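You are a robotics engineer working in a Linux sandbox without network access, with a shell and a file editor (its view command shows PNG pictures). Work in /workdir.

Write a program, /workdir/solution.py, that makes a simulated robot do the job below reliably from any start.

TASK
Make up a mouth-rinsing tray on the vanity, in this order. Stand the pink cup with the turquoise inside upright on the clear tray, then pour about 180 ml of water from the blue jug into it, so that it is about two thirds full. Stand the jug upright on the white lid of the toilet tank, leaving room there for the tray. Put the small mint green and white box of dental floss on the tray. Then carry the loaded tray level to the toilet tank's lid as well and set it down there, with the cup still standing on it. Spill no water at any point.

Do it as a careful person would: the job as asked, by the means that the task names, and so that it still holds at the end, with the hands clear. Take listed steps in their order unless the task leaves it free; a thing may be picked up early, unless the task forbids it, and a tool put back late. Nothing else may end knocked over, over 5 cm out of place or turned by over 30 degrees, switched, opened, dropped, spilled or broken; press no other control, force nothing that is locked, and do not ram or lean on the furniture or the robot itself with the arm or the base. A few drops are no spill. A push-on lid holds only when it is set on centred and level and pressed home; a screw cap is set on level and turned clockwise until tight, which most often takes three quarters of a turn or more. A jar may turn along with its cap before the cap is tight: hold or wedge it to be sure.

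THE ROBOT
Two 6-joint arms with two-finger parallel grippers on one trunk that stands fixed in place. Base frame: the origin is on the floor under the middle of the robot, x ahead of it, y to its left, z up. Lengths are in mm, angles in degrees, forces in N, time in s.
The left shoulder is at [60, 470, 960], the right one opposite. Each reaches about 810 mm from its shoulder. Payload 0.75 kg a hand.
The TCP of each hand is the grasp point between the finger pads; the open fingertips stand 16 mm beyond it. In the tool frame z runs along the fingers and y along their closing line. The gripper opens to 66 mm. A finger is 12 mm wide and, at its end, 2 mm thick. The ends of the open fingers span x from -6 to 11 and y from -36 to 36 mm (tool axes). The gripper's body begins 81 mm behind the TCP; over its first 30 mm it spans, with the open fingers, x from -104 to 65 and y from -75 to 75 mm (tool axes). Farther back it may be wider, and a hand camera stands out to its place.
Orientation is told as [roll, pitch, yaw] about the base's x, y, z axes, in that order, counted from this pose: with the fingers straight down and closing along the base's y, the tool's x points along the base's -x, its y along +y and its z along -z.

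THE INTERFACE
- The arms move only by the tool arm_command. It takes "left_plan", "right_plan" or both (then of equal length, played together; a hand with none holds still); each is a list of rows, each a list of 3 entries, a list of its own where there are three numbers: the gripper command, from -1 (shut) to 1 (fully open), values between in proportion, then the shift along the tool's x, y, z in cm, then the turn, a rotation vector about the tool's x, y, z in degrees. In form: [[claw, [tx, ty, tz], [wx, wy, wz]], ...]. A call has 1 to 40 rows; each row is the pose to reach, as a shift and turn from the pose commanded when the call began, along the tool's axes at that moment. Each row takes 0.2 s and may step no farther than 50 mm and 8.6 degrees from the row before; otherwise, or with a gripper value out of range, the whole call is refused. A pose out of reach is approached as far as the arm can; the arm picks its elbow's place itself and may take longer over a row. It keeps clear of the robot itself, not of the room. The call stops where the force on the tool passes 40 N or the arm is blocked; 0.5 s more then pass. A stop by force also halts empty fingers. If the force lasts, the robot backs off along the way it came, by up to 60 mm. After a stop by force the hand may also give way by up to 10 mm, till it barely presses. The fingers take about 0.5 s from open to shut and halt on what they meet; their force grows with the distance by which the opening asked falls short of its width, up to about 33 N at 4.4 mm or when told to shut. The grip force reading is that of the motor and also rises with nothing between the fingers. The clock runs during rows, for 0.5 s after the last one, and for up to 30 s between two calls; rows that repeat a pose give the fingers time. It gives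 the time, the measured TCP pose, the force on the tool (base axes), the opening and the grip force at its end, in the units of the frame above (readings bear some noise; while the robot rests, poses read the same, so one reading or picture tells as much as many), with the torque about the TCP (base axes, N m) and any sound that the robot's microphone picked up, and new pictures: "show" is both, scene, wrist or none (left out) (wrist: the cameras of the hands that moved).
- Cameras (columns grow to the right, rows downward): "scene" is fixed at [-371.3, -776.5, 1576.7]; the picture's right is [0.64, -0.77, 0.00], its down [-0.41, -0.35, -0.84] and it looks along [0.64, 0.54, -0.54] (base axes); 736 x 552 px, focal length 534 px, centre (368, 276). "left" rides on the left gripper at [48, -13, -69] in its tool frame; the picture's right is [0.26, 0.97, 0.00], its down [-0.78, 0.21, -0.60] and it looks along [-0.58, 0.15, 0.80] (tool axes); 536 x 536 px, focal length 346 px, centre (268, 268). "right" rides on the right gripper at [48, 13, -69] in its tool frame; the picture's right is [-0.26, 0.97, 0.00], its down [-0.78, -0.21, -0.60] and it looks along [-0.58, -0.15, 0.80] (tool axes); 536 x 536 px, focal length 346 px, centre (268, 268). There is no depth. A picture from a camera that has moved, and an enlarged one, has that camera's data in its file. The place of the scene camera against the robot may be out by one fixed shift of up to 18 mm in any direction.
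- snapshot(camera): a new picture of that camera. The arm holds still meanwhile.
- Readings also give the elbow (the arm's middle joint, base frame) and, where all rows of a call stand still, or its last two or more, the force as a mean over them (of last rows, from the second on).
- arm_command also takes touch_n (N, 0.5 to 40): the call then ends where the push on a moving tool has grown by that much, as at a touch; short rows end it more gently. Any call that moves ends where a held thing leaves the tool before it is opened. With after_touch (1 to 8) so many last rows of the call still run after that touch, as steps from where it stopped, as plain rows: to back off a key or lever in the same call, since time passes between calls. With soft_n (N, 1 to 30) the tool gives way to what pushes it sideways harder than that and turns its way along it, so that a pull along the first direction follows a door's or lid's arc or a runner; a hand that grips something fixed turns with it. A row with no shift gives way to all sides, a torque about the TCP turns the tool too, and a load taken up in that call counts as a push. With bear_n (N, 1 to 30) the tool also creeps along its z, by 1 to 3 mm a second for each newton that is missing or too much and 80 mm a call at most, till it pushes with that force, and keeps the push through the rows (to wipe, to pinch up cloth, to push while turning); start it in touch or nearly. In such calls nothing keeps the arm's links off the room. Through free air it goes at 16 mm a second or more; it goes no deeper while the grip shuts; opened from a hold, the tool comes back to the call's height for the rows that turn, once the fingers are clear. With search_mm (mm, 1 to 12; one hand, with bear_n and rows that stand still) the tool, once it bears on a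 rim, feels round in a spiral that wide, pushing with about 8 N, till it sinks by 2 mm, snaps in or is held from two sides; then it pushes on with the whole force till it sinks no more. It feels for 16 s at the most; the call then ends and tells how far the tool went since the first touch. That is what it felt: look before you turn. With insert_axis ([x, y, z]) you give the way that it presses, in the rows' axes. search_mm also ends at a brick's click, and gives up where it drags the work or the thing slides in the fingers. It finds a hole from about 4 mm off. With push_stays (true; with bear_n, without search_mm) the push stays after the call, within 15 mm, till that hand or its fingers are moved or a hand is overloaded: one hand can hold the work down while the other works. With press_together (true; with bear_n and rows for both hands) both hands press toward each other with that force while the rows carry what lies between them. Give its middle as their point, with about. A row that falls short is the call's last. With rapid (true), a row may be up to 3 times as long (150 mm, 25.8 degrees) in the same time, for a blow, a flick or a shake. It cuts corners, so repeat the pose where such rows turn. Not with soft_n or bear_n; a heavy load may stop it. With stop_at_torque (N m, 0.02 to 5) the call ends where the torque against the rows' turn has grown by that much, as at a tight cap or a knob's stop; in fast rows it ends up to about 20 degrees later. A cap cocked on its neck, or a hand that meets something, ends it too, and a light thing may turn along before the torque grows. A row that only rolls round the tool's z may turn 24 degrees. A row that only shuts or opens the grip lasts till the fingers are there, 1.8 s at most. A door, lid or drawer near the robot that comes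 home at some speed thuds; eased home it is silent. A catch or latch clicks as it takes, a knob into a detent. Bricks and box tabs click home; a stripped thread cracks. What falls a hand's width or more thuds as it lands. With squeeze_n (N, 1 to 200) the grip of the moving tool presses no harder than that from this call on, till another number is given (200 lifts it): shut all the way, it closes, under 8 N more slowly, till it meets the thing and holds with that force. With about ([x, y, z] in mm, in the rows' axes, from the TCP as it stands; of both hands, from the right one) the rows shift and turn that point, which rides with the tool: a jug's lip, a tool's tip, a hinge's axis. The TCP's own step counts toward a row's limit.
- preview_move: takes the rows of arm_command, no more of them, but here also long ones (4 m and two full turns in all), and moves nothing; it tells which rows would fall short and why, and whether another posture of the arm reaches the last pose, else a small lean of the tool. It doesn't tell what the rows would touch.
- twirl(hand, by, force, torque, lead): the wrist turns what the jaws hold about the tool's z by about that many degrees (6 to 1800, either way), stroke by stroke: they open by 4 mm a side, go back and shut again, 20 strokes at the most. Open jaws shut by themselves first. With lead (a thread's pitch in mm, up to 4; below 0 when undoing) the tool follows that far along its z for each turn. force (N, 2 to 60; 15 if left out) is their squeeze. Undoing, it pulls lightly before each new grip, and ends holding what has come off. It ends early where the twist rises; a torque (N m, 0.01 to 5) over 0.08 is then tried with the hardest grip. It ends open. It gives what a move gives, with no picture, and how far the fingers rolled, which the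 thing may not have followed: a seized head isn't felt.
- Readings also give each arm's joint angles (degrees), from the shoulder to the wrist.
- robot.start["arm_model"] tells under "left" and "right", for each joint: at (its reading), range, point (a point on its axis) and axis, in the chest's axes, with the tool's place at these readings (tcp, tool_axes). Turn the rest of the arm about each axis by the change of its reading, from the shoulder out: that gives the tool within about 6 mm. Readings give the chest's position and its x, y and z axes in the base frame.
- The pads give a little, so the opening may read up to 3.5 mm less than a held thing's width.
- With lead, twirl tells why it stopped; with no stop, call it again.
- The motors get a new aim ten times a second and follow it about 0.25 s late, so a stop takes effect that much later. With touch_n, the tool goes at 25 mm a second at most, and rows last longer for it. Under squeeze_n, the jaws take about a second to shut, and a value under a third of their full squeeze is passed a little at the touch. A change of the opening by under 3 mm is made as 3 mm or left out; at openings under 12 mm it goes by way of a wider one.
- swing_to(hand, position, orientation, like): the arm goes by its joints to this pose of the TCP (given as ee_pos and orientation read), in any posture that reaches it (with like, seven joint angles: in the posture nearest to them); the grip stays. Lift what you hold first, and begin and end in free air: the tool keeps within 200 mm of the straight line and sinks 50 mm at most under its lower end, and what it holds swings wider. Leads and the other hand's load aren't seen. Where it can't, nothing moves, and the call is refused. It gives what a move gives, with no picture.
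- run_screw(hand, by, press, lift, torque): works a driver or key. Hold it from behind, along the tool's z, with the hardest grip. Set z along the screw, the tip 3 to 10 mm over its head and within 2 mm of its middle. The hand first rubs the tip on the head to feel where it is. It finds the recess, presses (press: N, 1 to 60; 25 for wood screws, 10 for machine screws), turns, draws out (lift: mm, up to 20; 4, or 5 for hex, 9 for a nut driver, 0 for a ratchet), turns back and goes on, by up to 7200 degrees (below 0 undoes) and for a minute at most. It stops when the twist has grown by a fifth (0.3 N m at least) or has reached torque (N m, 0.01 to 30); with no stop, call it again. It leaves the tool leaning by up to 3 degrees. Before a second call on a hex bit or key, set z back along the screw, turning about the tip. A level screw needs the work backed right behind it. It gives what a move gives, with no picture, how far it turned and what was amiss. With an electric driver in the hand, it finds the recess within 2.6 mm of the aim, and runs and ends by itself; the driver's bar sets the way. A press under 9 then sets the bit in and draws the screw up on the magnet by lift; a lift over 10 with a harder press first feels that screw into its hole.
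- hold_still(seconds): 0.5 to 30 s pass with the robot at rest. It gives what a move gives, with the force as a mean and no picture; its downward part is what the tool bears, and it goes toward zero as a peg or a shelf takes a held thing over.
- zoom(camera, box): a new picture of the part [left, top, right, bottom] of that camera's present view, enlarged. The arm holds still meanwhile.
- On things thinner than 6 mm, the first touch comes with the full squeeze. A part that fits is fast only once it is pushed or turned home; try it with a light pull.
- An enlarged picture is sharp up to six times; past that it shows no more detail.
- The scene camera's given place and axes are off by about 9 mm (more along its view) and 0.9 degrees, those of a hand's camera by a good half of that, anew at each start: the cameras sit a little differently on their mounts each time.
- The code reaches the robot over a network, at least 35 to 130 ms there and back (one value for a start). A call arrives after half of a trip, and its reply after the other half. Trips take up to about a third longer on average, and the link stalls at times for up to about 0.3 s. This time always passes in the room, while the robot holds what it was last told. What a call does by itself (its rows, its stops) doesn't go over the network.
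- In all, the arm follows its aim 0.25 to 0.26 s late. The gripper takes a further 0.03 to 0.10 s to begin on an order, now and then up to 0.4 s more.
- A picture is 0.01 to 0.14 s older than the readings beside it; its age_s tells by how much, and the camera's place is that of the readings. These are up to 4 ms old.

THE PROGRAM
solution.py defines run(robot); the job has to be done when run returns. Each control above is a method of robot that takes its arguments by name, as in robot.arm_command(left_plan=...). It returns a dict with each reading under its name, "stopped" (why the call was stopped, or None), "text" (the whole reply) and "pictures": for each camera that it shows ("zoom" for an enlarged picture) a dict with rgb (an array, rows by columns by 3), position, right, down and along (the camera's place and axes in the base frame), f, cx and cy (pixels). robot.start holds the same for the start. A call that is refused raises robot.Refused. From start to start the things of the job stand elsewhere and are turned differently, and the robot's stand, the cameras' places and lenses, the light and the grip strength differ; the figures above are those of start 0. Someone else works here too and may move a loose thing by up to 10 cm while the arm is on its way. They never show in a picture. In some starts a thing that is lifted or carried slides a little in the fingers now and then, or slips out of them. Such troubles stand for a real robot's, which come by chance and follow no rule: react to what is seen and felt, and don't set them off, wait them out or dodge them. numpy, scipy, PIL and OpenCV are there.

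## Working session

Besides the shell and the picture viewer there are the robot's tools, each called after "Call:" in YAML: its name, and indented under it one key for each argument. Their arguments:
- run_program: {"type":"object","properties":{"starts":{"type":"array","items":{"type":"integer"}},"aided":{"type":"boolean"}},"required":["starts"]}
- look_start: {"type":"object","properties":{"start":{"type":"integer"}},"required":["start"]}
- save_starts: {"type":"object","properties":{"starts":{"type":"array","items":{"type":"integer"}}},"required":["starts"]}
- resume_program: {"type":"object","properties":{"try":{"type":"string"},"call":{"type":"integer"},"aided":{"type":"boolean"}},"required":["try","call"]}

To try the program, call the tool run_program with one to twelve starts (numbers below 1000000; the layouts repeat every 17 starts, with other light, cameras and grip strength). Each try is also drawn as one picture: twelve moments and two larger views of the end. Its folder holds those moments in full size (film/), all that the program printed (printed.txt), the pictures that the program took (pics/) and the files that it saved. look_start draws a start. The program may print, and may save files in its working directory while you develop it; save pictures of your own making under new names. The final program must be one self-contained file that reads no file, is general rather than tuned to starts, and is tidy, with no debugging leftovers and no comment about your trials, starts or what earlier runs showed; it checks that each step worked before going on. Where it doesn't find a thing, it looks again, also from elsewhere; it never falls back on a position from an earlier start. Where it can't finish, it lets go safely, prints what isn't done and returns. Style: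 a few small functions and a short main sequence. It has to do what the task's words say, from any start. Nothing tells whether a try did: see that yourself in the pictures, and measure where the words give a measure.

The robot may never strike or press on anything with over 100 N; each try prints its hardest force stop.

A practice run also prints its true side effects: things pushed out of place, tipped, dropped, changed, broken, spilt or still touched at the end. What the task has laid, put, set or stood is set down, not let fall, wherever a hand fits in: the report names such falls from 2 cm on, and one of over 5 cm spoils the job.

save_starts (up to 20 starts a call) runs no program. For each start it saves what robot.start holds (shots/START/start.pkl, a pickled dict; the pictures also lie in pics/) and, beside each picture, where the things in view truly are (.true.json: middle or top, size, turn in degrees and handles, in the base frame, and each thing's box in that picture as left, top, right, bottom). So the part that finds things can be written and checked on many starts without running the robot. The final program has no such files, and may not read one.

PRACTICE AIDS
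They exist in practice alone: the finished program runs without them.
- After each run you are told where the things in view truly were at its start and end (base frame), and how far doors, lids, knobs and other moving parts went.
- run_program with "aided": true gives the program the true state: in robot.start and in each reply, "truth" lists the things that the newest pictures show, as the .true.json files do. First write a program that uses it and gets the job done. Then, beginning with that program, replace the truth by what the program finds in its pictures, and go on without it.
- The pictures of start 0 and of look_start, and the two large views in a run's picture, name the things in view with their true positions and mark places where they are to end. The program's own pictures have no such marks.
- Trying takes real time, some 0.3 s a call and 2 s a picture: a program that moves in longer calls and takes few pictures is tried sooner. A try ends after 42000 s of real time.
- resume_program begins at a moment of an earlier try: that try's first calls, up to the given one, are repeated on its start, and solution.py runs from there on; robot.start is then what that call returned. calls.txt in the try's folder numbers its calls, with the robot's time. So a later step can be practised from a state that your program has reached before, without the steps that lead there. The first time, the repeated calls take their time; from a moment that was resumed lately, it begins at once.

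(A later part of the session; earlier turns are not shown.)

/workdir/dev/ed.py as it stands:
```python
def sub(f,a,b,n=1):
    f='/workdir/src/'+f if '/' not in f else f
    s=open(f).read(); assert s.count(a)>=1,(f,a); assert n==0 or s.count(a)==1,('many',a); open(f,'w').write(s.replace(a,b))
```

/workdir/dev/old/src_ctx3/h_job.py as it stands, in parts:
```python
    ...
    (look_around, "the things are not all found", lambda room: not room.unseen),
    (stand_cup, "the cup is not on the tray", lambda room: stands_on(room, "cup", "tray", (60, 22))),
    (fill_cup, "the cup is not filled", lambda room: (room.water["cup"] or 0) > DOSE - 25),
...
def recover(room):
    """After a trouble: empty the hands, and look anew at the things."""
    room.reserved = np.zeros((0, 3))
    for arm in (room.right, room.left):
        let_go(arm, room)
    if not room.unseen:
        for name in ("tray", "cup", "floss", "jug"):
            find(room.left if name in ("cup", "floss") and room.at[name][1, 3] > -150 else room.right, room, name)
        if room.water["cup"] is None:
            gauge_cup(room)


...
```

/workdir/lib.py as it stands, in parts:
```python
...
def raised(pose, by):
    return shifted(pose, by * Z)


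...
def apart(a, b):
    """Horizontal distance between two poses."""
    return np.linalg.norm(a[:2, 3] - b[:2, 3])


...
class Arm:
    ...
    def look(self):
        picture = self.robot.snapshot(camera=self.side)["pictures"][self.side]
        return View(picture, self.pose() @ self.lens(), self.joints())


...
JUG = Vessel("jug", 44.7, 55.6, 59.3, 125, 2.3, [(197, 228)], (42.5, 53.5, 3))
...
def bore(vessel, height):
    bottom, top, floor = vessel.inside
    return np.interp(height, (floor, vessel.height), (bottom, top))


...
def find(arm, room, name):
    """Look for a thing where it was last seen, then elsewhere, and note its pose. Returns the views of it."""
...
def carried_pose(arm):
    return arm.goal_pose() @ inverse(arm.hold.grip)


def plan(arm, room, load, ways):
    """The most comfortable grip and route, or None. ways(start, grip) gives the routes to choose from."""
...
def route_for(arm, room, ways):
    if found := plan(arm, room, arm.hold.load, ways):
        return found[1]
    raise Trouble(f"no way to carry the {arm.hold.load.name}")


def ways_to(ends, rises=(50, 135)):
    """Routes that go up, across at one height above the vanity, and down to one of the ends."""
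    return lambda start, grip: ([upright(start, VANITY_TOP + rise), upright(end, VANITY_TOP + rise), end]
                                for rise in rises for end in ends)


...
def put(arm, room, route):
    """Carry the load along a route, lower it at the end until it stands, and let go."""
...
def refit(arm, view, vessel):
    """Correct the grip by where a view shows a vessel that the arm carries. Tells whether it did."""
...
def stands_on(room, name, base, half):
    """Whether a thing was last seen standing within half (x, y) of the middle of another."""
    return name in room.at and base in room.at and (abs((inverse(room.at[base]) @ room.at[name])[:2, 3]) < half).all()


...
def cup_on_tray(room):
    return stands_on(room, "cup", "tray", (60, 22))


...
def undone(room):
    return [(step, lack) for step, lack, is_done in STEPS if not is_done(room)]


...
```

```bash
cd /workdir && cat src/e_plan.py src/f_grip.py
```

```text
# ---------------------------------------------------------------- keeping clear

SHAPES = {      # upright prisms in each thing's own frame: middle, height, half length and width, rounding
    "stand": [((-200, 0), 835, (378, 640), 0), ((60, 470), 1000, (0, 0), 75), ((60, -470), 1000, (0, 0), 75)],
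    "tank": [((0, 0), 0, (111, 260), 0),                # the tank's lid and, as seen from there,
             ((-170, 820), 60, (300, 480), 0)],         # the vanity,
    "room": [((150, 820), 180, (203, 480), 0),          # the basket and the taps,
             ((165, 820), 310, (203, 480), 0),          # the bottles,
             ((-140, 1200), 310, (310, 110), 0),        # the caddy,
             ((320, 0), 3000, (200, 2000), 0),          # the wall,
             ((0, -500), 3000, (700, 215), 0)],         # and the shower curtain
    "cup": [((0, 0), 30, (0, 0), 31), ((0, 0), 90, (0, 0), 38.3)],
    "jug": [((0, 0), 125, (0, 0), 59)],
    "handle": [((77, 0), 125, (20, 9), 0)],
    "floss": [((0, 0), 48, (21, 9), 0)],
    "tray": [((0, s * 50), 28, (100, 3), 0) for s in (-1, 1)] + [((s * 97, 0), 28, (3, 52), 0) for s in (-1, 1)],
}
TWINS = {"jug": "handle", "tank": "room"}       # shapes that share a pose


def finger_points(opening, depths=range(0, 76, 15)):
    return np.array([[2.5 + a * (5.5 + 0.33 * d), b * (opening / 2 + out), 17 - d] for d in depths
                     for a in (-1, 0, 1) for b in (-1, 1) for out in (0.08 * d, 2 + 0.33 * d)])


FINGERS_SHUT = finger_points(0)
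HAND_BODY = np.array([*itertools.product((-35, 0, 35), range(-75, 76, 25), (-81, -110)),
                      *itertools.product((-104, -70), (-28, 0, 28), (-81, -140)),
                      *itertools.product((40, 65), (-22, 0, 22), (-62, -85)),
                      *itertools.product((-40, 40), (-40, 40), (-160, -230))], float)


def hand_points(pose, opening=OPEN):
    return apply(pose, np.vstack([FINGERS_SHUT + np.sign(FINGERS_SHUT) * Y * opening / 2, HAND_BODY]))


def arm_points(arm, pose):
    q = arm.joints_for(pose)
    elbow = arm.shoulder + turn(arm.sign * q[0] * Z) @ turn(q[1] * Y) @ [60, 0, 300]
    forearm = np.linspace(apply(pose, [0, 0, -200]), elbow, 6)
    return np.vstack([hand_points(pose), *(forearm + 40 * way for way in (X, Y, Z, -X, -Y, -Z))])


class Room:
    """The two arms, and the poses of the things that they must keep clear of."""

    def __init__(self, robot):
        self.left, self.right = Arm(robot, "left"), Arm(robot, "right")
        self.at = {"stand": frame()}
        self.note("tank", frame([690, -480, TANK_TOP]))     # a rough place to keep clear of and to look at
        self.reserved = np.zeros((0, 3))        # points that the other arm and its load are yet to pass
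        self.water = {"cup": 0.0}               # ml, or None while it is not known
        self.calibrated = False
        self.unseen = ["tank", "tray", "floss"]

    def note(self, name, pose):
        self.at[name] = self.at[TWINS.get(name, name)] = pose

    def other(self, arm):
        return self.right if arm is self.left else self.left

    def clearance(self, points, ignore=()):
        gaps = []
        for name in self.at.keys() - set(ignore):
            local = apply(inverse(self.at[name]), points)
            for middle, height, half, radius in SHAPES[name]:
                beyond = abs(local[:, :2] - middle) - half
                sideways = np.hypot(*np.maximum(beyond, 0).T) + np.minimum(beyond.max(1), 0) - radius
                gaps.append(np.maximum(sideways, local[:, 2] - height).min())
        return min(gaps)

    def others_points(self, arm):
        """Points of the other arm and its load."""
        other = self.other(arm)
        load = [apply(other.goal_pose() @ inverse(other.hold.grip), other.hold.load.points)] if other.hold else []
        return np.vstack([arm_points(other, other.goal_pose()), self.reserved, *load])

    def space(self, arm, pose):
        """How far the empty hand at this pose is from everything, the other arm included."""
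        between = cdist(arm_points(arm, pose), self.others_points(arm)).min()
        return min(self.clearance(hand_points(pose, arm.opening)), between - 30)


def joint_path(arm, start, end):
    """Joint angles on a straight line from start to end, in rows of a moderate pace."""
    probe = [arm.forward(start + t * (end - start)) for t in np.linspace(0, 1, 12)]
    count = 12 * max(len(line(a, b, 4, 0.8)) for a, b in zip(probe, probe[1:]))
    return [start + (end - start) * (i + 1) / count for i in eased(count)]


def travel(arm, room, pose):
    """Take the empty hand to a pose through free air, by a higher way where the direct one is not clear."""
    here = arm.goal_pose()
    need = min(25, *(room.space(arm, p) - 2 for p in (here, pose)))
    home = np.array([arm.sign * bearing(pose[:3, 3] + here[:3, 3] - 2 * arm.shoulder), -12, 85, 0, 95, 0])
    exits, entries = ([[]] + [[arm.joints_for(p)] for p in (raised(end, 50), backed(end, 60), raised(end, 110))
                              if arm.leeway(p) > -2] for end in (here, pose))
    for middle, first, last in itertools.product(([], [home]), exits, entries):
        stops = [arm.goal, *first, *middle, *last, arm.joints_for(pose)]
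        path = arm.in_turns([q for a, b in zip(stops, stops[1:]) for q in joint_path(arm, a, b)])
        if all(room.space(arm, arm.pose_at(q)) >= need for q in path):
            arm.sag, arm.drag = np.zeros(6), 0.0
            return arm.follow(path)
    raise Trouble(f"no clear way for the {arm.side} arm")


def park(arm, room):
    """Take the hand out of the way, if it is empty."""
    pose = frame([300, -430 * arm.sign, 1080], DOWN)
    if not arm.hold and apart(pose, arm.goal_pose()) > 5:
        travel(arm, room, pose)


# ---------------------------------------------------------------- looking

LOOKS = {       # what to have in the picture, from how many places, at which elevations and distances
    "cup": (CUP.points, 2, (50, 62), (240,)),
    "jug": (np.vstack([JUG.points, ring(95, 100)[::4]]), 3, (45, 56), (300,)),
    "floss": (grid(110, 110, 40), 2, (60, 75), (230,)),
    "tray": (grid(230, 150, 28), 2, (70, 88), (240, 280)),
    "tank": (grid(260, 560, 0), 3, (55, 75), (420, 480)),
}
SEARCH = [frame([x, y, VANITY_TOP]) for x, y in ((335, -10), (300, 200), (530, 0), (300, 380), (450, 200))]


def in_sight(arm, pose, points, blockers):
    """The share of the points that the hand's camera has in its picture, behind neither a finger nor a blocker."""
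    eye, local = arm.lens()[:3, 3], apply(inverse(pose), points)
    seen = apply(inverse(arm.lens()), local)
    share = (np.copysign(OPEN / 2, local[:, 1] - eye[1]) - eye[1]) / (local[:, 1] - eye[1] + 1e-9)
    passes = eye + share[:, None] * (local - eye)
    hidden = (passes[:, 2] < 22) & (passes[:, 0] < 14 + 0.6 * (17 - passes[:, 2]))
    blockers, far = apply(inverse(pose), blockers) - eye, np.linalg.norm(local - eye, axis=1, keepdims=True)
    along = (local - eye) / far @ blockers.T
    hidden |= ((np.sum(blockers ** 2, axis=1) - along ** 2 < 14 ** 2) & (along > 0) & (along < far)).any(1)
    return np.mean((abs(seen[:, :2]).max(1) < 0.73 * seen[:, 2]) & ~hidden)


def outlooks(arm, room, target, bearings, elevations, distances):
    """Free poses within reach that have the target in the open part of the hand camera's picture."""
    lens = arm.lens()
    gaze = axes(lens[:3, :3] @ [0, -0.3, 1], X)
    rolls = np.array([spun(roll) @ frame(rotation=gaze.T) @ frame(-lens[:3, 3]) for roll in range(0, 360, 20)])
    for b, e, distance in itertools.product(bearings, elevations, distances):
        away = np.cos(np.radians(e)) * heading(b) + np.sin(np.radians(e)) * Z
        poses = frame(target + distance * away, axes(-away, heading(b + 90))) @ rolls
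        q = abs(arm.joints_for(poses))
        for pose in poses[(arm.leeway(poses) > 5) & (q[:, 3] < 85) & (q[:, 5] < 135)]:
            if room.space(arm, pose) > 35:
                yield pose


def survey(arm, room, points, count, elevations, distances, bearings=range(0, 360, 30)):
    """Pictures that show the points well, from postures that differ as much as can be."""
    poses = list(outlooks(arm, room, points.mean(0), bearings, elevations, distances))
    if not poses:
        return []
    other = room.other(arm)
    blockers = arm_points(other, other.goal_pose())
    shares = np.array([in_sight(arm, pose, points, blockers) for pose in poses])
    poses = np.array(poses)[shares >= shares.max() - 0.05 * count]
    postures = arm.joints_for(poses)
    chosen, weighted = [abs(postures - arm.goal).max(1).argmin()], postures * [1, 1.5, 1, 1, 1.5, 0.4]
    while len(chosen) < count:
        chosen.append(cdist(weighted, weighted[chosen]).min(1).argmax())
    views = []
    while chosen:
        nearest = min(chosen, key=lambda i: abs(postures[i] - arm.goal).max())
        chosen.remove(nearest)
        travel(arm, room, poses[nearest])
        views.append(arm.look())
    return views


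def find(arm, room, name):
    """Look for a thing where it was last seen, then elsewhere, and note its pose. Returns the views of it."""
    park(room.other(arm), room)
    points, count, elevations, distances = LOOKS[name]
    places = [room.at[name]] * 2 + SEARCH if name in room.at else SEARCH[name == "floss":] + SEARCH[:1]
    for tries in range(len(places)):
        near = places.pop(0)
        views = survey(arm, room, apply(near, points), count + (tries > 0), elevations, distances)
        if views and (pose := sight(name, views, near, 170)) is not None:
            room.note(name, pose)
            if apart(pose, near) < 70:
                return views
            places.insert(0, pose)
    raise Trouble(f"the {name} is not to be seen")


def get_bearings(room):
    """Calibrate both arms on the cup and the jug, wherever these stand."""
    arms = room.left, room.right
    views = {arm.side: [arm.look()] for arm in arms}
    for _ in range(4):
        for vessel in (CUP, JUG):
            if found := [f for view in views["left"] + views["right"] if (f := sight_vessel(view, vessel))]:
                room.note(vessel.name, upright(found[-1][0], VANITY_TOP))
        points = np.vstack([apply(room.at[name], vessel.points) if name in room.at else apply(VANITY, grid(400, 500, 0))
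                            for name, vessel in VESSELS.items()])
        for arm in arms:
            park(room.other(arm), room)
            views[arm.side] = survey(arm, room, points, 6, (45, 60, 75, 88), (250, 330))
        misfit = calibrate(arms, views)
        print('misfit', misfit)
        if misfit < 5:
            break
    else:
        raise Trouble("the pictures of the cup and the jug do not agree")
    for name in ("cup", "jug", "floss"):
        if (pose := sight(name, views["left"] + views["right"], VANITY, 370)) is not None:
            room.note(name, pose)
    room.calibrated = True


def look_around(room):
    while room.unseen:
        find(room.left if room.unseen[0] == "floss" else room.right, room, room.unseen[0])
        room.unseen.pop(0)
# ---------------------------------------------------------------- gripping and carrying

STANDOFF = 70.0     # how far back from a grip the hand stops to look


def wall_grips(place, flare, pitches, depth):
    """Ways to pinch a wall that faces +x and leans out by flare, at a place that lies depth under its rim.

    The hand is pitched along the wall, with the middle of the fingers' touch at that place.
    """
    out, up = turn(flare * Y) @ X, turn(flare * Y) @ Z
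    for pitch, flip in itertools.product(sorted({*pitches, *np.negative(pitches)}), (1, -1)):
        down = -turn(pitch * out) @ up
        rotation = axes(down, flip * np.cross(out, down))
        middle = 2.5 * rotation[1, 0] + np.clip(17 * down[1], -4.5, 4.5) + 0.9 * depth * down[1] / down[2]
        yield frame(place - middle * Y, rotation)


def rim_grips(vessel, radius, depth, pitches, step):
    grips = list(wall_grips(np.array([radius, 0, vessel.height - depth]), vessel.flare, pitches, depth))
    return [spun(around) @ grip for around in range(0, 360, step) for grip in grips]


def plain_lift(arm, pose, grip, count):
    return [raised(pose, 40)]


def elbow_lift(arm, pose, grip, count=1):
    """Lift by the elbow: with the full jug far out, the shoulder has only the strength to hold it."""
    return [arm.bent(arm.joints_for(pose @ grip), 0, -7) @ inverse(grip)]


def hoist(arm, pose, grip, count):
    """Lift by the elbow, swing the load in round the wrist so that the shoulder can rise, and swing it back.

    The elbow goes on rising, so that its friction keeps in step with the shoulder's.
    """
    q = arm.joints_for(pose @ grip)
    swing = wrapped(arm.sign * q[0] - bearing(pose[:3, 3] - apply(pose @ grip, -200 * Z))) - 108
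    stops = [(0, -8, 0), (0, -9, swing), (-7, -10, swing), (min(26 - q[1], -12), -11, 0)]
    return [arm.bent(q, *row) @ inverse(grip) for a, b in zip(stops, stops[1:]) for row in np.linspace(a, b, count)]


@dataclass
class Load:
    """How a thing is carried."""
    name: str
    grips: list             # the hand's possible poses in the thing's frame
    opening: float
    squeeze: float
    widths: tuple           # what the fingers' opening may read while they hold it
    points: np.ndarray
    along: tuple = ()       # what goes with it
    lift: callable = plain_lift     # gives its poses on the way up, count of them to each stretch


@dataclass
class Hold:
    """A load in a hand."""
    load: Load
    grip: np.ndarray        # the hand's pose in the load's frame
    origin: np.ndarray      # where the load was taken from
    parts: dict             # the poses, in the load's frame, of all that is carried


CUP_LOAD = Load("cup", rim_grips(CUP, 35, 6, (0, 15, 30), 20), 26, 20, (0.8, 12), CUP.points)
JUG_LOAD = Load("jug", rim_grips(JUG, 49.5, 19, (25, 30, 35), 10), 36, 200, (1.5, 14),
                np.vstack([JUG.points, ring(JUG.foot, -15)[::4], HANDLE[::3] + 8 * X]), ("handle",), hoist)
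FAR_JUG_LOAD = replace(JUG_LOAD, lift=elbow_lift)
FLOSS_LOAD = Load("floss", [spun(90) @ grip for grip in wall_grips(32 * Z, 0, (0, 15, 30, 45), 0)],
                  40, 15, (12, 24), slab(*FLOSS_SIZE[:2], 4, 0, FLOSS_SIZE[2])[::2])
TRAY_LOAD = Load("tray", [spun(around) @ grip for around in (90, 270) for along in (-6, 0, 6)
                          for grip in wall_grips(np.array([50, along, 26]), 10, (10, 15, 25, 35), 0)],
                 18, 200, (-1, 8), grid(*TRAY_SIZE), ("cup", "floss"))


def comfort(arm, room, load, grip, route):
    """The least that is to spare with the load along a route: degrees of a joint, or mm from other things."""
    hands, carried = route @ grip, (load.name, *load.along)
    if abs(np.diff(arm.joints_for(hands), axis=0)).max() > 180:
        return -np.inf
    return min(arm.leeway(hands).min(),
               room.clearance(np.vstack([hand_points(pose, load.opening / 2) for pose in hands]), carried),
               room.clearance(np.vstack([apply(p, load.points) for p in route if tilt(p) < 5]), (*carried, "tank")),
               room.clearance(np.vstack([apply(p, load.points) for p in route]), (*carried, "tank", "cup")))


def in_steps(poses):
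    return np.array([poses[0]] + [p for a, b in zip(poses, poses[1:]) for p in line(a, b, 25, 8)])


def open_grips(arm, room, load):
    """The grips that the hand can get to on the standing load, each with the route of its lift."""
    start = room.at[load.name]
    poses = start @ np.array(load.grips)
    for k in np.flatnonzero(np.minimum(arm.leeway(poses), arm.leeway(backed(poses, STANDOFF))) > 0):
        points = [hand_points(backed(poses[k], by), opening) for by, opening in
                  ((0, load.opening), (25, load.opening), (STANDOFF, OPEN))]
        if room.clearance(np.vstack(points), [load.name]) > 2:
            yield load.grips[k], [start, *load.lift(arm, start, load.grips[k], 5)]


def carried_pose(arm):
    return arm.goal_pose() @ inverse(arm.hold.grip)


def plan(arm, room, load, ways):
    """The most comfortable grip and route, or None. ways(start, grip) gives the routes to choose from."""
    def merit(spare, grip):
        return min(spare, 16) + 0.3 * tilt(grip) if spare > (-4 if arm.hold else 0) else -np.inf

    starts = [(arm.hold.grip, [carried_pose(arm)])] if arm.hold else open_grips(arm, room, load)
    options = [(grip, np.array([*lift, *route])) for grip, lift in starts for route in ways(lift[-1], grip)]
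    if not options:
        return None
    leeways = arm.leeway(np.vstack([route @ grip for grip, route in options])).reshape(len(options), -1).min(1)
    best, best_merit = None, -np.inf
    for leeway, (grip, route) in sorted(zip(leeways, options), key=lambda o: -merit(o[0], o[1][0]) - o[0] / 50):
        if merit(leeway, grip) > best_merit + 1 and merit(comfort(arm, room, load, grip, route), grip) > best_merit + 1:
            if (value := merit(comfort(arm, room, load, grip, in_steps(route)), grip)) > best_merit:
                best, best_merit = (grip, route), value
    return best


def route_for(arm, room, ways):
    if found := plan(arm, room, arm.hold.load, ways):
        return found[1]
    raise Trouble(f"no way to carry the {arm.hold.load.name}")


def ways_to(ends, rises=(50, 135)):
    """Routes that go up, across at one height above the vanity, and down to one of the ends."""
    return lambda start, grip: ([upright(start, VANITY_TOP + rise), upright(end, VANITY_TOP + rise), end]
                                for rise in rises for end in ends)


def holds(arm):
    return arm.hold.load.widths[0] < arm.width() < arm.hold.load.widths[1]


def carry(arm, *poses, step=15):
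    """Take the load along straight lines through the poses."""
    arm.move(*(np.array(poses) @ arm.hold.grip), step=step, swing=step / 5)
    arm.learn()
    if not holds(arm):
        raise Trouble(f"the {arm.hold.load.name} is not in the fingers")


def approach(arm, room, load, ways):
    """Bring the hand close to a thing that is still where it was seen. Returns the grip and the thing's pose."""
    park(room.other(arm), room)
    mark = "cup" if load.name == "tray" else load.name        # from close by the tray is told by the cup on it
    for _ in range(3):
        if not (found := plan(arm, room, load, ways)):
            raise Trouble(f"no way to take the {load.name}")
        grip, start = found[0], room.at[load.name]
        travel(arm, room, backed(start @ grip, STANDOFF))
        arm.learn()
        seen = sight(mark, [arm.look()], room.at[mark], 20)
        print('approach', load.name, 180 - tilt(grip), None if seen is None else (seen[:3, 3] - room.at[mark][:3, 3]).round(1))
        if seen is not None and apart(seen, room.at[mark]) < 12:
            return grip, seen @ inverse(room.at[mark]) @ start
        for name in {mark, load.name}:
            find(arm, room, name)
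    raise Trouble(f"the {load.name} is not where it was seen")


def take(arm, room, load, ways):
    """Grip a thing so that one of the ways is open to it, and lift it. Does nothing if it is held already."""
    if arm.hold:
        return
    grip, start = approach(arm, room, load, ways)
    arm.grip(load.opening)
    arm.move(backed(start @ grip, 25), step=12)
    arm.learn()
    arm.move(start @ grip, step=8)
    arm.settle()
    arm.grip(0, load.squeeze)
    print('width', arm.width())
    back = inverse(room.at[load.name])
    arm.hold = Hold(load, grip, start, {name: back @ room.at.pop(name) for name in (load.name, *load.along)})
    first, *rest = load.lift(arm, start, grip, 30)
    carry(arm, first, step=8)
    if rest:
        carry(arm, *rest)


def draw_back(arm, opening):
    arm.grip(opening)
    arm.move(backed(arm.goal_pose(), STANDOFF), step=12)
    arm.grip(OPEN)


def release(arm, room):
    """Open the fingers, draw them back and note where the load was left."""
    hold, arm.hold = arm.hold, None
    left_at = arm.pose() @ inverse(hold.grip)
    base = VANITY_TOP if left_at[2, 3] > VANITY_TOP - 30 else TANK_TOP
    for name, part in hold.parts.items():
        room.at[name] = upright(left_at, base) @ part
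    draw_back(arm, hold.load.opening)


def put(arm, room, route):
    """Carry the load along a route, lower it at the end until it stands, and let go."""
    carry(arm, *route[1:-1])
    for height in (24, 13):
        carry(arm, raised(route[-1], height), step=8)
    for depth in range(-6, 40, 4):
        arm.move(raised(route[-1], -depth) @ arm.hold.grip, step=6)
        print('lower', depth, arm.miss().round(1))
        if arm.miss()[2] > 7:
            arm.relax()
            return release(arm, room)
    raise Trouble(f"nothing to stand the {arm.hold.load.name} on")


def refit(arm, view, vessel):
    """Correct the grip by where a view shows a vessel that the arm carries. Tells whether it did."""
    hand, part, paint = arm.pose(), arm.hold.parts[vessel.name], vessel_paint(view, vessel)
    believed = hand @ inverse(arm.hold.grip) @ part
    swings = [frame(), *(frame(rotation=turn(by * way)) for way in (X, Y) for by in (-15, -7, 7, 15))]
    fits = [fit_outline(view, paint, vessel.parts, raised(hand @ swing @ inverse(hand) @ believed, -slide), LOOSE)
            for swing in swings for slide in (0, 14, 28)]
    pose, _, share = max(fits, key=lambda fit: fit[2])
    print('refit', vessel.name, np.sort([f[2] for f in fits])[::-1][:18:4].round(2), 'tilt', round(tilt(pose), 1), 'was', round(tilt(hand @ inverse(arm.hold.grip) @ part), 1), (pose - hand @ inverse(arm.hold.grip) @ part)[:3, 3].round(1), 'w', arm.width())
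    if share < 0.55:
        return False
    arm.hold.grip = part @ inverse(frame(pose[:3, 3], axes(pose[:3, 2], believed[:3, 0]))) @ hand
    print('slid', (arm.hold.grip[2, 3] - arm.hold.load.grips[0][2, 3]).round(1))
    if arm.hold.grip[2, 3] > arm.hold.load.grips[0][2, 3] + 13:
        raise Trouble(f"the {arm.hold.load.name} has slid to the fingers' ends")
    return True


def check_grip(arm, room, vessel):
    """Look with the other hand at how a carried vessel hangs, and correct the grip by it."""
    for elevations in ((20, 35, 45), (10, 55)):
        points = apply(carried_pose(arm) @ arm.hold.parts[vessel.name], vessel.points)
        if any(refit(arm, view, vessel) for view in survey(room.other(arm), room, points, 1, elevations, (260, 320))):
            return
    raise Trouble(f"the carried {vessel.name} is not to be seen")
```

```bash
cd /workdir && cat src/g_pour.py src/h_job.py; cat dev/wrap.py; cat dev/nn.sh; cat dev/ed.py
```

```text
# ---------------------------------------------------------------- pouring

DOSE = 180.0        # ml
HEAD = 6.2          # how far the jug is tipped beyond brimming while the water runs


def pouring(cup, towards, lip, angle):
    """The pose of the jug, tipped by angle towards a bearing over the point of its rim at bearing lip.

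    As it tips, the lip comes over the cup's middle, as low as the jug's wall allows.
    """
    ahead, slope = np.interp(angle, (0, 20, 35), (-52, -20, 5)), np.radians(np.clip(85 - angle, 8, 50))
    height = (CUP.rim + 5) * np.tan(slope) + 5 / np.cos(slope) + np.interp(angle, (0, 35), (26, 0))
    place = cup[:3, 3] + ahead * heading(towards) + (CUP.height + height) * Z
    return frame(place, turn(towards * Z) @ turn(angle * Y)) @ frame([-JUG.top, 0, -JUG.height]) @ spun(-lip)


def pour_ways(room):
    """Routes of the jug to the cup and through the pour, with the hand across from the lip and the handle aside."""
    steepest = brim_angle(room.water["jug"] + room.water["cup"] - DOSE) + HEAD + 2
    tips = [np.array([pouring(room.at["cup"], towards, 0, angle) for angle in (0, 20, 40, 58, steepest)])
            for towards in range(-180, 180, 15)]

    def ways(start, grip):
        for lip in bearing(grip[:3, 3]) + np.array([160, 180, 200]):
            if abs(wrapped(lip)) > 45:
                for poses, rise in itertools.product(tips @ spun(-lip), (60, 140)):
                    yield [upright(start, VANITY_TOP + rise), upright(poses[0], VANITY_TOP + rise), *poses]
    return ways


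def watch_pour(room, towards, lip):
    """Bring the left camera to where it sees jug and cup, out of the pour's way, and find the cup from there."""
    left, right, cup = room.left, room.right, room.at["cup"]
    jugs = [pouring(cup, towards, lip, angle) for angle in (0, 20, 45, 60, 80)]
    room.reserved = np.vstack([arm_points(right, jug @ right.hold.grip) for jug in jugs]
                              + [apply(jug, JUG_LOAD.points) for jug in jugs])
    points = np.vstack([apply(cup, CUP.points), apply(jugs[2], JUG.points)])
    views = survey(left, room, points, 1, (42, 50), (270, 320), towards + np.array([-90, -75, -60, -45, 45, 60, 75, 90]))
    room.reserved = np.zeros((0, 3))
    seen = sight("cup", views, cup, 20)
    if seen is None or apart(seen, cup) > 15:
        raise Trouble("the cup is not where it was seen")
    room.note("cup", seen)


def pour(room, towards, lip):
    """Pour what the cup lacks in one brisk go: a weak stream would cling to the jug and run down its wall."""
    def jug(angle):
        return pouring(room.at["cup"], towards, lip, angle)

    def tip(*angles):
        carry(right, *map(jug, angles), step=12)

    right, lack = room.right, DOSE - room.water["cup"]
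    first, last = brim_angle(room.water["jug"]), brim_angle(room.water["jug"] - lack) + HEAD
    angles = np.unique([0, 10, 20, *(first - np.array([24, 18, 12, 6]))])
    try:
        for stage in (angles[:1], angles[1:-3], angles[-3:-1], angles[-1:], angles[-1:]):
            tip(*stage)
            if not (refit(right, room.left.look(), JUG) or stage[0] < angles[-1] and stage[0] > 0):
                raise Trouble("the jug's lip cannot be told")
        tip(angles[-1])
        right.settle(1.0)
        print('pour', room.water, first, last)
        rows = [first, first + 7, *np.linspace(first + 9, last, round(lack / 17)), *np.arange(last - 8, first - 14, -8)]
        room.water["cup"] = None
        right.follow([right.joints_for(jug(angle) @ right.hold.grip) for angle in rows])
    finally:
        if holds(right):
            tip(*angles[angles < tilt(carried_pose(right)) + 1][::-1])
# ---------------------------------------------------------------- the steps of the job

def stands_on(room, name, base, half):
    """Whether a thing was last seen standing within half (x, y) of the middle of another."""
    return name in room.at and base in room.at and (abs((inverse(room.at[base]) @ room.at[name])[:2, 3]) < half).all()


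def tray_places(room, places, turns):
    """Poses on the tray's floor, in a frame with y away from the wall that the right hand will take."""
    tray = room.at["tray"]
    tray = tray if tray[:3, 1] @ (tray[:3, 3] - room.right.shoulder) > 0 else tray @ spun(180)
    return [tray @ frame([x, y, TRAY_FLOOR]) @ spun(angle) for x, y in places for angle in turns]


def tank_places(room, xs, y, turns):
    return [room.at["tank"] @ frame([x, y, 0]) @ spun(angle) for x in xs for angle in turns]


def cup_on_tray(room):
    return stands_on(room, "cup", "tray", (60, 22))


def find_tray(room):
    """Look for the tray, unless the cup that it bears is seen to stand where it stood."""
    if cup_on_tray(room):
        before = room.at["cup"]
        find(room.right, room, "cup")
        if apart(before, room.at["cup"]) < 8:
            return
    find(room.right, room, "tray")


def set_on_tray(room, load, places):
    """Stand a thing on the tray with the left hand. places() tells where, by the tray's newest pose."""
    take(room.left, room, load, ways_to(places()))
    find_tray(room)
    park(room.right, room)
    put(room.left, room, route_for(room.left, room, ways_to(places())))
    find(room.left, room, load.name)


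def stand_cup(room):
    set_on_tray(room, CUP_LOAD, lambda: tray_places(room, [(35, 7)], range(0, 360, 20)))


def add_floss(room):
    set_on_tray(room, FLOSS_LOAD, lambda: tray_places(room, [(-62, 0)], (90, 270, 70, 110, 250, 290)))


def ways_to_tank(room):
    return ways_to(tank_places(room, (-10, -30), -160, range(0, 360, 15)), (60, 125))


def serving_ways(room):
    """The ways to pour, for those grips that can also stand the jug on the tank afterwards."""
    pours, stows = pour_ways(room), ways_to_tank(room)

    def ways(start, grip):
        ends = np.array([route[-1] for route in stows(start, grip)])
        return pours(start, grip) if room.right.leeway(ends @ grip).max() > 3 else []
    return ways


def ways_across(arm, ends):
    """Routes to one of the ends, just over the vanity, on which the shoulder need not rise."""
    def ways(start, grip):
        for end in ends:
            first, last = arm.joints_for(np.array([start, *elbow_lift(arm, end, grip)]) @ grip)
            if last[1] > first[1] - 0.3 and abs(last - first).max() < 60:
                yield [*(arm.pose_at(q) @ inverse(grip) for q in np.linspace(first, last, 12)[1:]), end]
    return ways


def is_handy(room, spot):
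    """Whether the right hand could take the jug for the pour if it stood at this spot."""
    here = room.at["jug"]
    room.note("jug", spot)
    is_free = room.clearance(apply(spot, JUG_LOAD.points), ("jug", "handle", "tank")) > 12
    found = is_free and plan(room.right, room, JUG_LOAD, serving_ways(room))
    room.note("jug", here)
    return bool(found)


def fetch_jug(room):
    """Stand the jug by the vanity's right edge, within the right hand's reach."""
    for x in range(-230, -139, 15):
        spot = frame(apply(room.at["tank"], [x, 446, VANITY_TOP - TANK_TOP]), room.at["jug"][:3, :3])
        ends = [spot @ spun(angle) for angle in range(-40, 41, 20) if is_handy(room, spot @ spun(angle))]
        for arm in (room.left, room.right):
            if plan(arm, room, FAR_JUG_LOAD, ways_across(arm, ends)):
                take(arm, room, FAR_JUG_LOAD, ways_across(arm, ends))
                return put(arm, room, route_for(arm, room, ways_across(arm, ends)))
    raise Trouble("no way to take the jug")


def fill_cup(room):
    right = room.right
    if not right.hold:
        room.water["jug"] = water_in(find(right, room, "jug"), JUG, room.at["jug"])
        if room.water["jug"] is None:
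            raise Trouble("no water is to be seen in the jug")
        if not plan(right, room, JUG_LOAD, serving_ways(room)):
            return fetch_jug(room)
        take(right, room, JUG_LOAD, serving_ways(room))
        check_grip(right, room, JUG)
    park(room.left, room)
    route = route_for(right, room, pour_ways(room))
    carry(right, *route[1:4])
    towards = bearing(route[-1][:, 2])
    lip, before = towards - bearing(route[3][:, 0]), room.water["cup"]
    watch_pour(room, towards, lip)
    pour(room, towards, lip)
    gauge_cup(room)
    room.water["jug"] -= room.water["cup"] - before


def gauge_cup(room):
    water = water_in([room.left.look()], CUP, room.at["cup"])
    if water is None:
        water = water_in(find(room.left, room, "cup"), CUP, room.at["cup"])
    if water is None:
        raise Trouble("no water is to be seen in the cup")
    print('water', water)
    room.water["cup"] = water


def stow_jug(room):
    take(room.right, room, JUG_LOAD, ways_to_tank(room))
    check_grip(room.right, room, JUG)
    park(room.left, room)
    put(room.right, room, route_for(room.right, room, ways_to_tank(room)))
    find(room.right, room, "jug")


def carry_tray(room):
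    left, right = room.left, room.right
    ways = ways_to(tank_places(room, (-10, -28), 50, (90, 270)), (35,))
    find_tray(room)
    if not cup_on_tray(room):
        return
    take(right, room, TRAY_LOAD, ways)
    for _ in range(2):
        check_grip(right, room, CUP)
        carry(right, upright(carried_pose(right), VANITY_TOP + 35), step=6)
    park(left, room)
    put(right, room, route_for(right, room, ways))
    for name in ("cup", "floss"):
        find(right, room, name)


STEPS = [       # each step, what is amiss while it is not done, and how that is told
    (get_bearings, "the arms are not calibrated", lambda room: room.calibrated),
    (look_around, "the things are not all found", lambda room: not room.unseen),
    (stand_cup, "the cup is not on the tray", cup_on_tray),
    (fill_cup, "the cup is not filled", lambda room: (room.water["cup"] or 0) > DOSE - 25),
    (stow_jug, "the jug is not on the tank", lambda room: stands_on(room, "jug", "tank", (60, 200))),
    (add_floss, "the floss is not on the tray", lambda room: stands_on(room, "floss", "tray", (88, 42))),
    (carry_tray, "the tray is not on the tank", lambda room: stands_on(room, "tray", "tank", (50, 150))),
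]


def undone(room):
    return [(step, lack) for step, lack, is_done in STEPS if not is_done(room)]


def let_go(arm, room):
    """Stand what the hand still holds where it was taken from, and leave the hand open."""
    if arm.hold and holds(arm):
        put(arm, room, route_for(arm, room, ways_to([arm.hold.origin])))
    elif arm.hold:
        release(arm, room)
    elif arm.opening < OPEN:
        draw_back(arm, arm.opening)


def recover(room):
    """After a trouble: empty the hands, and look anew at the things."""
    room.reserved = np.zeros((0, 3))
    for arm in (room.right, room.left):
        let_go(arm, room)
    if not room.unseen:
        find_tray(room)
        for name in ("cup", "floss", "jug"):
            find(room.left if name in ("cup", "floss") and room.at[name][1, 3] > -150 else room.right, room, name)
        if room.water["cup"] is None:
            gauge_cup(room)


def attempt(robot, action, *arguments):
    """Do an action and tell whether it went through."""
    try:
        action(*arguments)
    except (Trouble, robot.Refused) as trouble:
        print(f"Trouble: {trouble}")
        return False
    return True


def run(robot):
    room, in_order = Room(robot), True
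    for _ in range(len(STEPS) + 12):
        if undone(room):
            in_order = attempt(robot, undone(room)[0][0] if in_order else recover, room)
    for arm in (room.left, room.right):
        attempt(robot, let_go, arm, room)
        attempt(robot, park, arm, room)
    lacks = [lack for _, lack in undone(room)]
    print(f"Not done: {'; '.join(lacks)}." if lacks else f"Done, with {room.water['cup']:.0f} ml in the cup.")
import sys,os,glob,pickle,time,traceback,builtins
sys.path[:0]=['/workdir','/workdir/dev']
import importlib.util,shutil
from rec import *
NAMES={'cup':'rinsing cup','jug':'bath jug','tray':'clear tray','floss':'dental floss box','tank':'toilet tank lid'}
def main(robot,hook=None,limit=1):
    fails=[0]
    shutil.copy('/workdir/lib.py','lib.py'); sys.path.insert(0,os.getcwd())
    import lib
    rb=Rec(robot); out=open('notes.txt','w',buffering=1); t0=time.time()
    def say(*a,**k): builtins.print(f"[{rb.n()} {rb.last['clock']:.0f}s]",*a,file=out)
    lib.print=say
    start=int(os.getcwd().split('start')[-1].split('_')[0])
    def true_pose(name):
        for n,k,r in rb.log[::-1][:8]:
            for t in r.get('truth',[]):
                if t['name']==NAMES[name] and ('centre' in t or name=='tank'):
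                    c=np.array([*t['centre'][:2],t['foot_top_z'][0]]) if 'centre' in t else np.array(t['top'])
                    if name=='jug': c=c-21*lib.heading(t['yaw'])
                    return c,t['yaw'],t.get('tilt')
    note=lib.Room.note
    def noted(room,name,pose):
        note(room,name,pose); t=true_pose(name)
        say('note',name,pose[:3,3],round(lib.bearing(pose[:,0])),'' if t is None else f"err {pose[:3,3]-t[0]} yaw {lib.wrapped(lib.bearing(pose[:,0])-t[1]+90*(name=='tank')*-1,360 if name=='jug' else 180):.0f} tilt {t[2]}")
    lib.Room.note=noted
    attempt=lib.attempt; rooms=[]
    def tried(robot_,action,*a):
        room=a[-1]
        if len(a)==1:
            for x in(room.left,room.right): x.robot=None
            pickle.dump(room,open(f"/workdir/dev/state/ck_{start}_{rb.last['clock']:.1f}.pkl",'wb'))
            for x in(room.left,room.right): x.robot=rb
        rb.extra['errors']=[room.left.errors,room.right.errors]
        say('STEP',action.__name__,f'real {time.time()-t0:.0f}s')
        ok=attempt(robot_,action,*a)
        fails[0]+=not ok
        if fails[0]>=limit: raise SystemError('dev limit')
        return ok
    lib.attempt=tried
    if robot.start['clock']>0:
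        room=pickle.load(open(min(glob.glob(f"/workdir/dev/state/ck_{start}_*.pkl"),key=lambda f:abs(float(f.split('_')[-1][:-4])-robot.start['clock'])),'rb'))
        for x in(room.left,room.right): x.robot=rb
        R=lib.Room; lib.Room=lambda r:(setattr(lib,'Room',R),room)[1]
    if hook: hook(lib,rb,say)
    try: lib.run(rb)
    except Exception: say(traceback.format_exc()); raise
    finally:
        rb.save(); out.close(); L=open('notes.txt').read().splitlines(); print('\n'.join(l for l in L if 'Trouble' in l or 'one' in l.split(']')[-1][:9]))
#!/bin/bash
# short notes of a run
grep -E 'STEP|Trouble|slid|width|water|pour|Done|Not done|phantom|misfit' /workdir/runs/$1/notes.txt | sed -E 's/ real [0-9]+s//; s/ [0-9]+s\]/]/; s/STEP (let_go|park)//' | cut -c1-110 | tr '\n' ' '; echo
def sub(f,a,b,n=1):
    f='/workdir/src/'+f if '/' not in f else f
    s=open(f).read(); assert s.count(a)>=1,(f,a); assert n==0 or s.count(a)==1,('many',a); open(f,'w').write(s.replace(a,b))
```

```bash
cd /workdir && cp -r src dev/old/src_ctx5 && grep -h 'refit jug' runs/02[5-6]*/notes.txt | cut -c1-100 | awk '{print $5}' | tr '\n' ' '; echo; ls runs | tail -22 | tr '\n' ' '; echo; for r in $(ls runs | grep start22); do echo $r; grep -n -B6 -A14 Trouble runs/$r/notes.txt | cut -c1-150 | head -50; done
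```

```text
[0.9 [0.9 [0.9 [1. [0.9 [1. [0.8 [0.9 [1. [0.8 [0.8 [0.9 [0.9 [0.9 [1. [0.9 [1. [1. [0.9 [0.9 [0.9 [1. [0.9 [0.9 [0.9 [1. [1. [1. [0.9 [0.9 [0.9 [0.8 [0.9 
017_start20 017_start7 018_start12 018_start13 018_start15 018_start20 018_start22 018_start7 019_start12 020_start13 021_start12 021_start13 021_start15 021_start7 022_start15 023_start15 024_start15 025_start15 026_start25 026_start28 026_start29 026_start31 
018_start22
62-[172 471s] tray score 0.28403765
63-[172 471s] tray score 0.3093909
64-[172 471s] note tray [328.2 -21.2 780. ] 0 err [-1.8 -1.2  0. ] yaw 0 tilt 0
65-[172 471s] note cup [366.9 -18.6 780. ] 20 err [-1.1 -1.6 -4. ] yaw -19 tilt 0
66-[175 482s] approach tray 14.106044260566364 [-0.3 -1.   0. ]
67-[179 490s] width 2.0
68:[180 492s] Trouble: the right arm was stopped: stopped in row 8 (right hand): the held thing left the tool; the commanded pose is now the measured 
69-[180 492s] STEP recover real 1358s
70-[184 498s] lower -6 [ 2.3  3.8 12.7]
71-[193 519s] tray score 0.29109523
72-[193 519s] tray score 0.31514665
73-[193 519s] note tray [328.5 -23.4 780. ] 0 err [-1.5 -2.4  0. ] yaw -1 tilt 0
74-[200 548s] note cup [368.9 -10.3 780. ] 20 err [-2.1 -1.3 -4. ] yaw -16 tilt 0
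75-[205 566s] note floss [271.3 -22.2 780. ] -89 err [-0.7 -1.2 -4. ] yaw -0 tilt 0
76-[213 592s] note jug [ 643.3 -667.7  720. ] 96 err [-3.5 -1.7  0. ] yaw 1 tilt 0
77-[213 592s] STEP carry_tray real 1535s
78-[219 614s] tray score 0.3066185
79-[219 614s] tray score 0.33919188
80-[219 614s] note tray [328.5 -23.4 780. ] 0 err [-1.5 -2.4  0. ] yaw -1 tilt 0
81-[219 614s] note cup [368.9 -11.3 780. ] 20 err [-2.1 -2.3 -4. ] yaw -16 tilt 0
82-[221 619s] approach tray 14.106044260566364 [-0.  -0.1  0. ]
```

```bash
cd /workdir && python3 - <<'P'
import sys; sys.path.insert(0,'dev')
from ed import sub
sub('g_pour.py','''            if not (refit(right, room.left.look(), JUG) or stage[0] < angles[-1] and stage[0] > 0):''','''            if not refit(right, room.left.look(), JUG):''')
sub('h_job.py','''def cup_on_tray(room):
    return stands_on(room, "cup", "tray", (60, 22))


def find_tray(room):
    """Look for the tray, unless the cup that it bears is seen to stand where it stood."""
    if cup_on_tray(room):
        before = room.at["cup"]
        find(room.right, room, "cup")
        if apart(before, room.at["cup"]) < 8:
            return
    find(room.right, room, "tray")
''','''def find_tray(room):
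    """Look for the tray and, if it has moved, for what it bore."""
    before, borne = room.at["tray"], [name for name in ("cup", "floss") if stands_on(room, name, "tray", (100, 52))]
    find(room.right, room, "tray")
    if apart(before, room.at["tray"]) > 8:
        for name in borne:
            find(room.right, room, name)
''')
sub('h_job.py','''range(0, 360, 20)))


def add_floss''','''range(0, 360, 20)))
    find_tray(room)


def add_floss''')
sub('h_job.py','''    find_tray(room)
    if not cup_on_tray(room):
        return
''','''    find(right, room, "cup")
    find_tray(room)
    if undone(room)[0][0] is not carry_tray:
        return
''')
sub('h_job.py','''"the cup is not on the tray", cup_on_tray),''','''"the cup is not on the tray", lambda room: stands_on(room, "cup", "tray", (60, 22))),''')
sub('h_job.py','''        put(arm, room, route_for(arm, room, ways_to([arm.hold.origin])))
''','''        origin = arm.hold.origin
        found = plan(arm, room, arm.hold.load, ways_to([origin]))
        put(arm, room, found[1] if found else [carried_pose(arm), raised(origin, 30), origin])
''')
sub('h_job.py','''        find_tray(room)
        for name in ("cup", "floss", "jug"):''','''        for name in ("tray", "cup", "floss", "jug"):''')
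P
cat > build.sh <<'E'
#!/bin/bash
cd /workdir; python3 - <<'P'
import glob
text='\n\n'.join(open(f).read().rstrip('\n')+'\n' for f in sorted(glob.glob('src/*.py')))
open('lib.py','w').write(text)
open('dev/final.py','w').write(''.join(l for l in text.splitlines(True) if not l.strip().startswith("print('")))
P
E
./build.sh; python3 -c "import ast;ast.parse(open('dev/final.py').read())"; python3 -m pyflakes dev/final.py 2>&1 | head; awk 'length>120' dev/final.py | wc -l; cat solution.py
```

```text
python3.13: No module named pyflakes
5
import sys; sys.path[:0]=['/workdir/dev']
import wrap
def run(robot): wrap.main(robot,limit=3)
```

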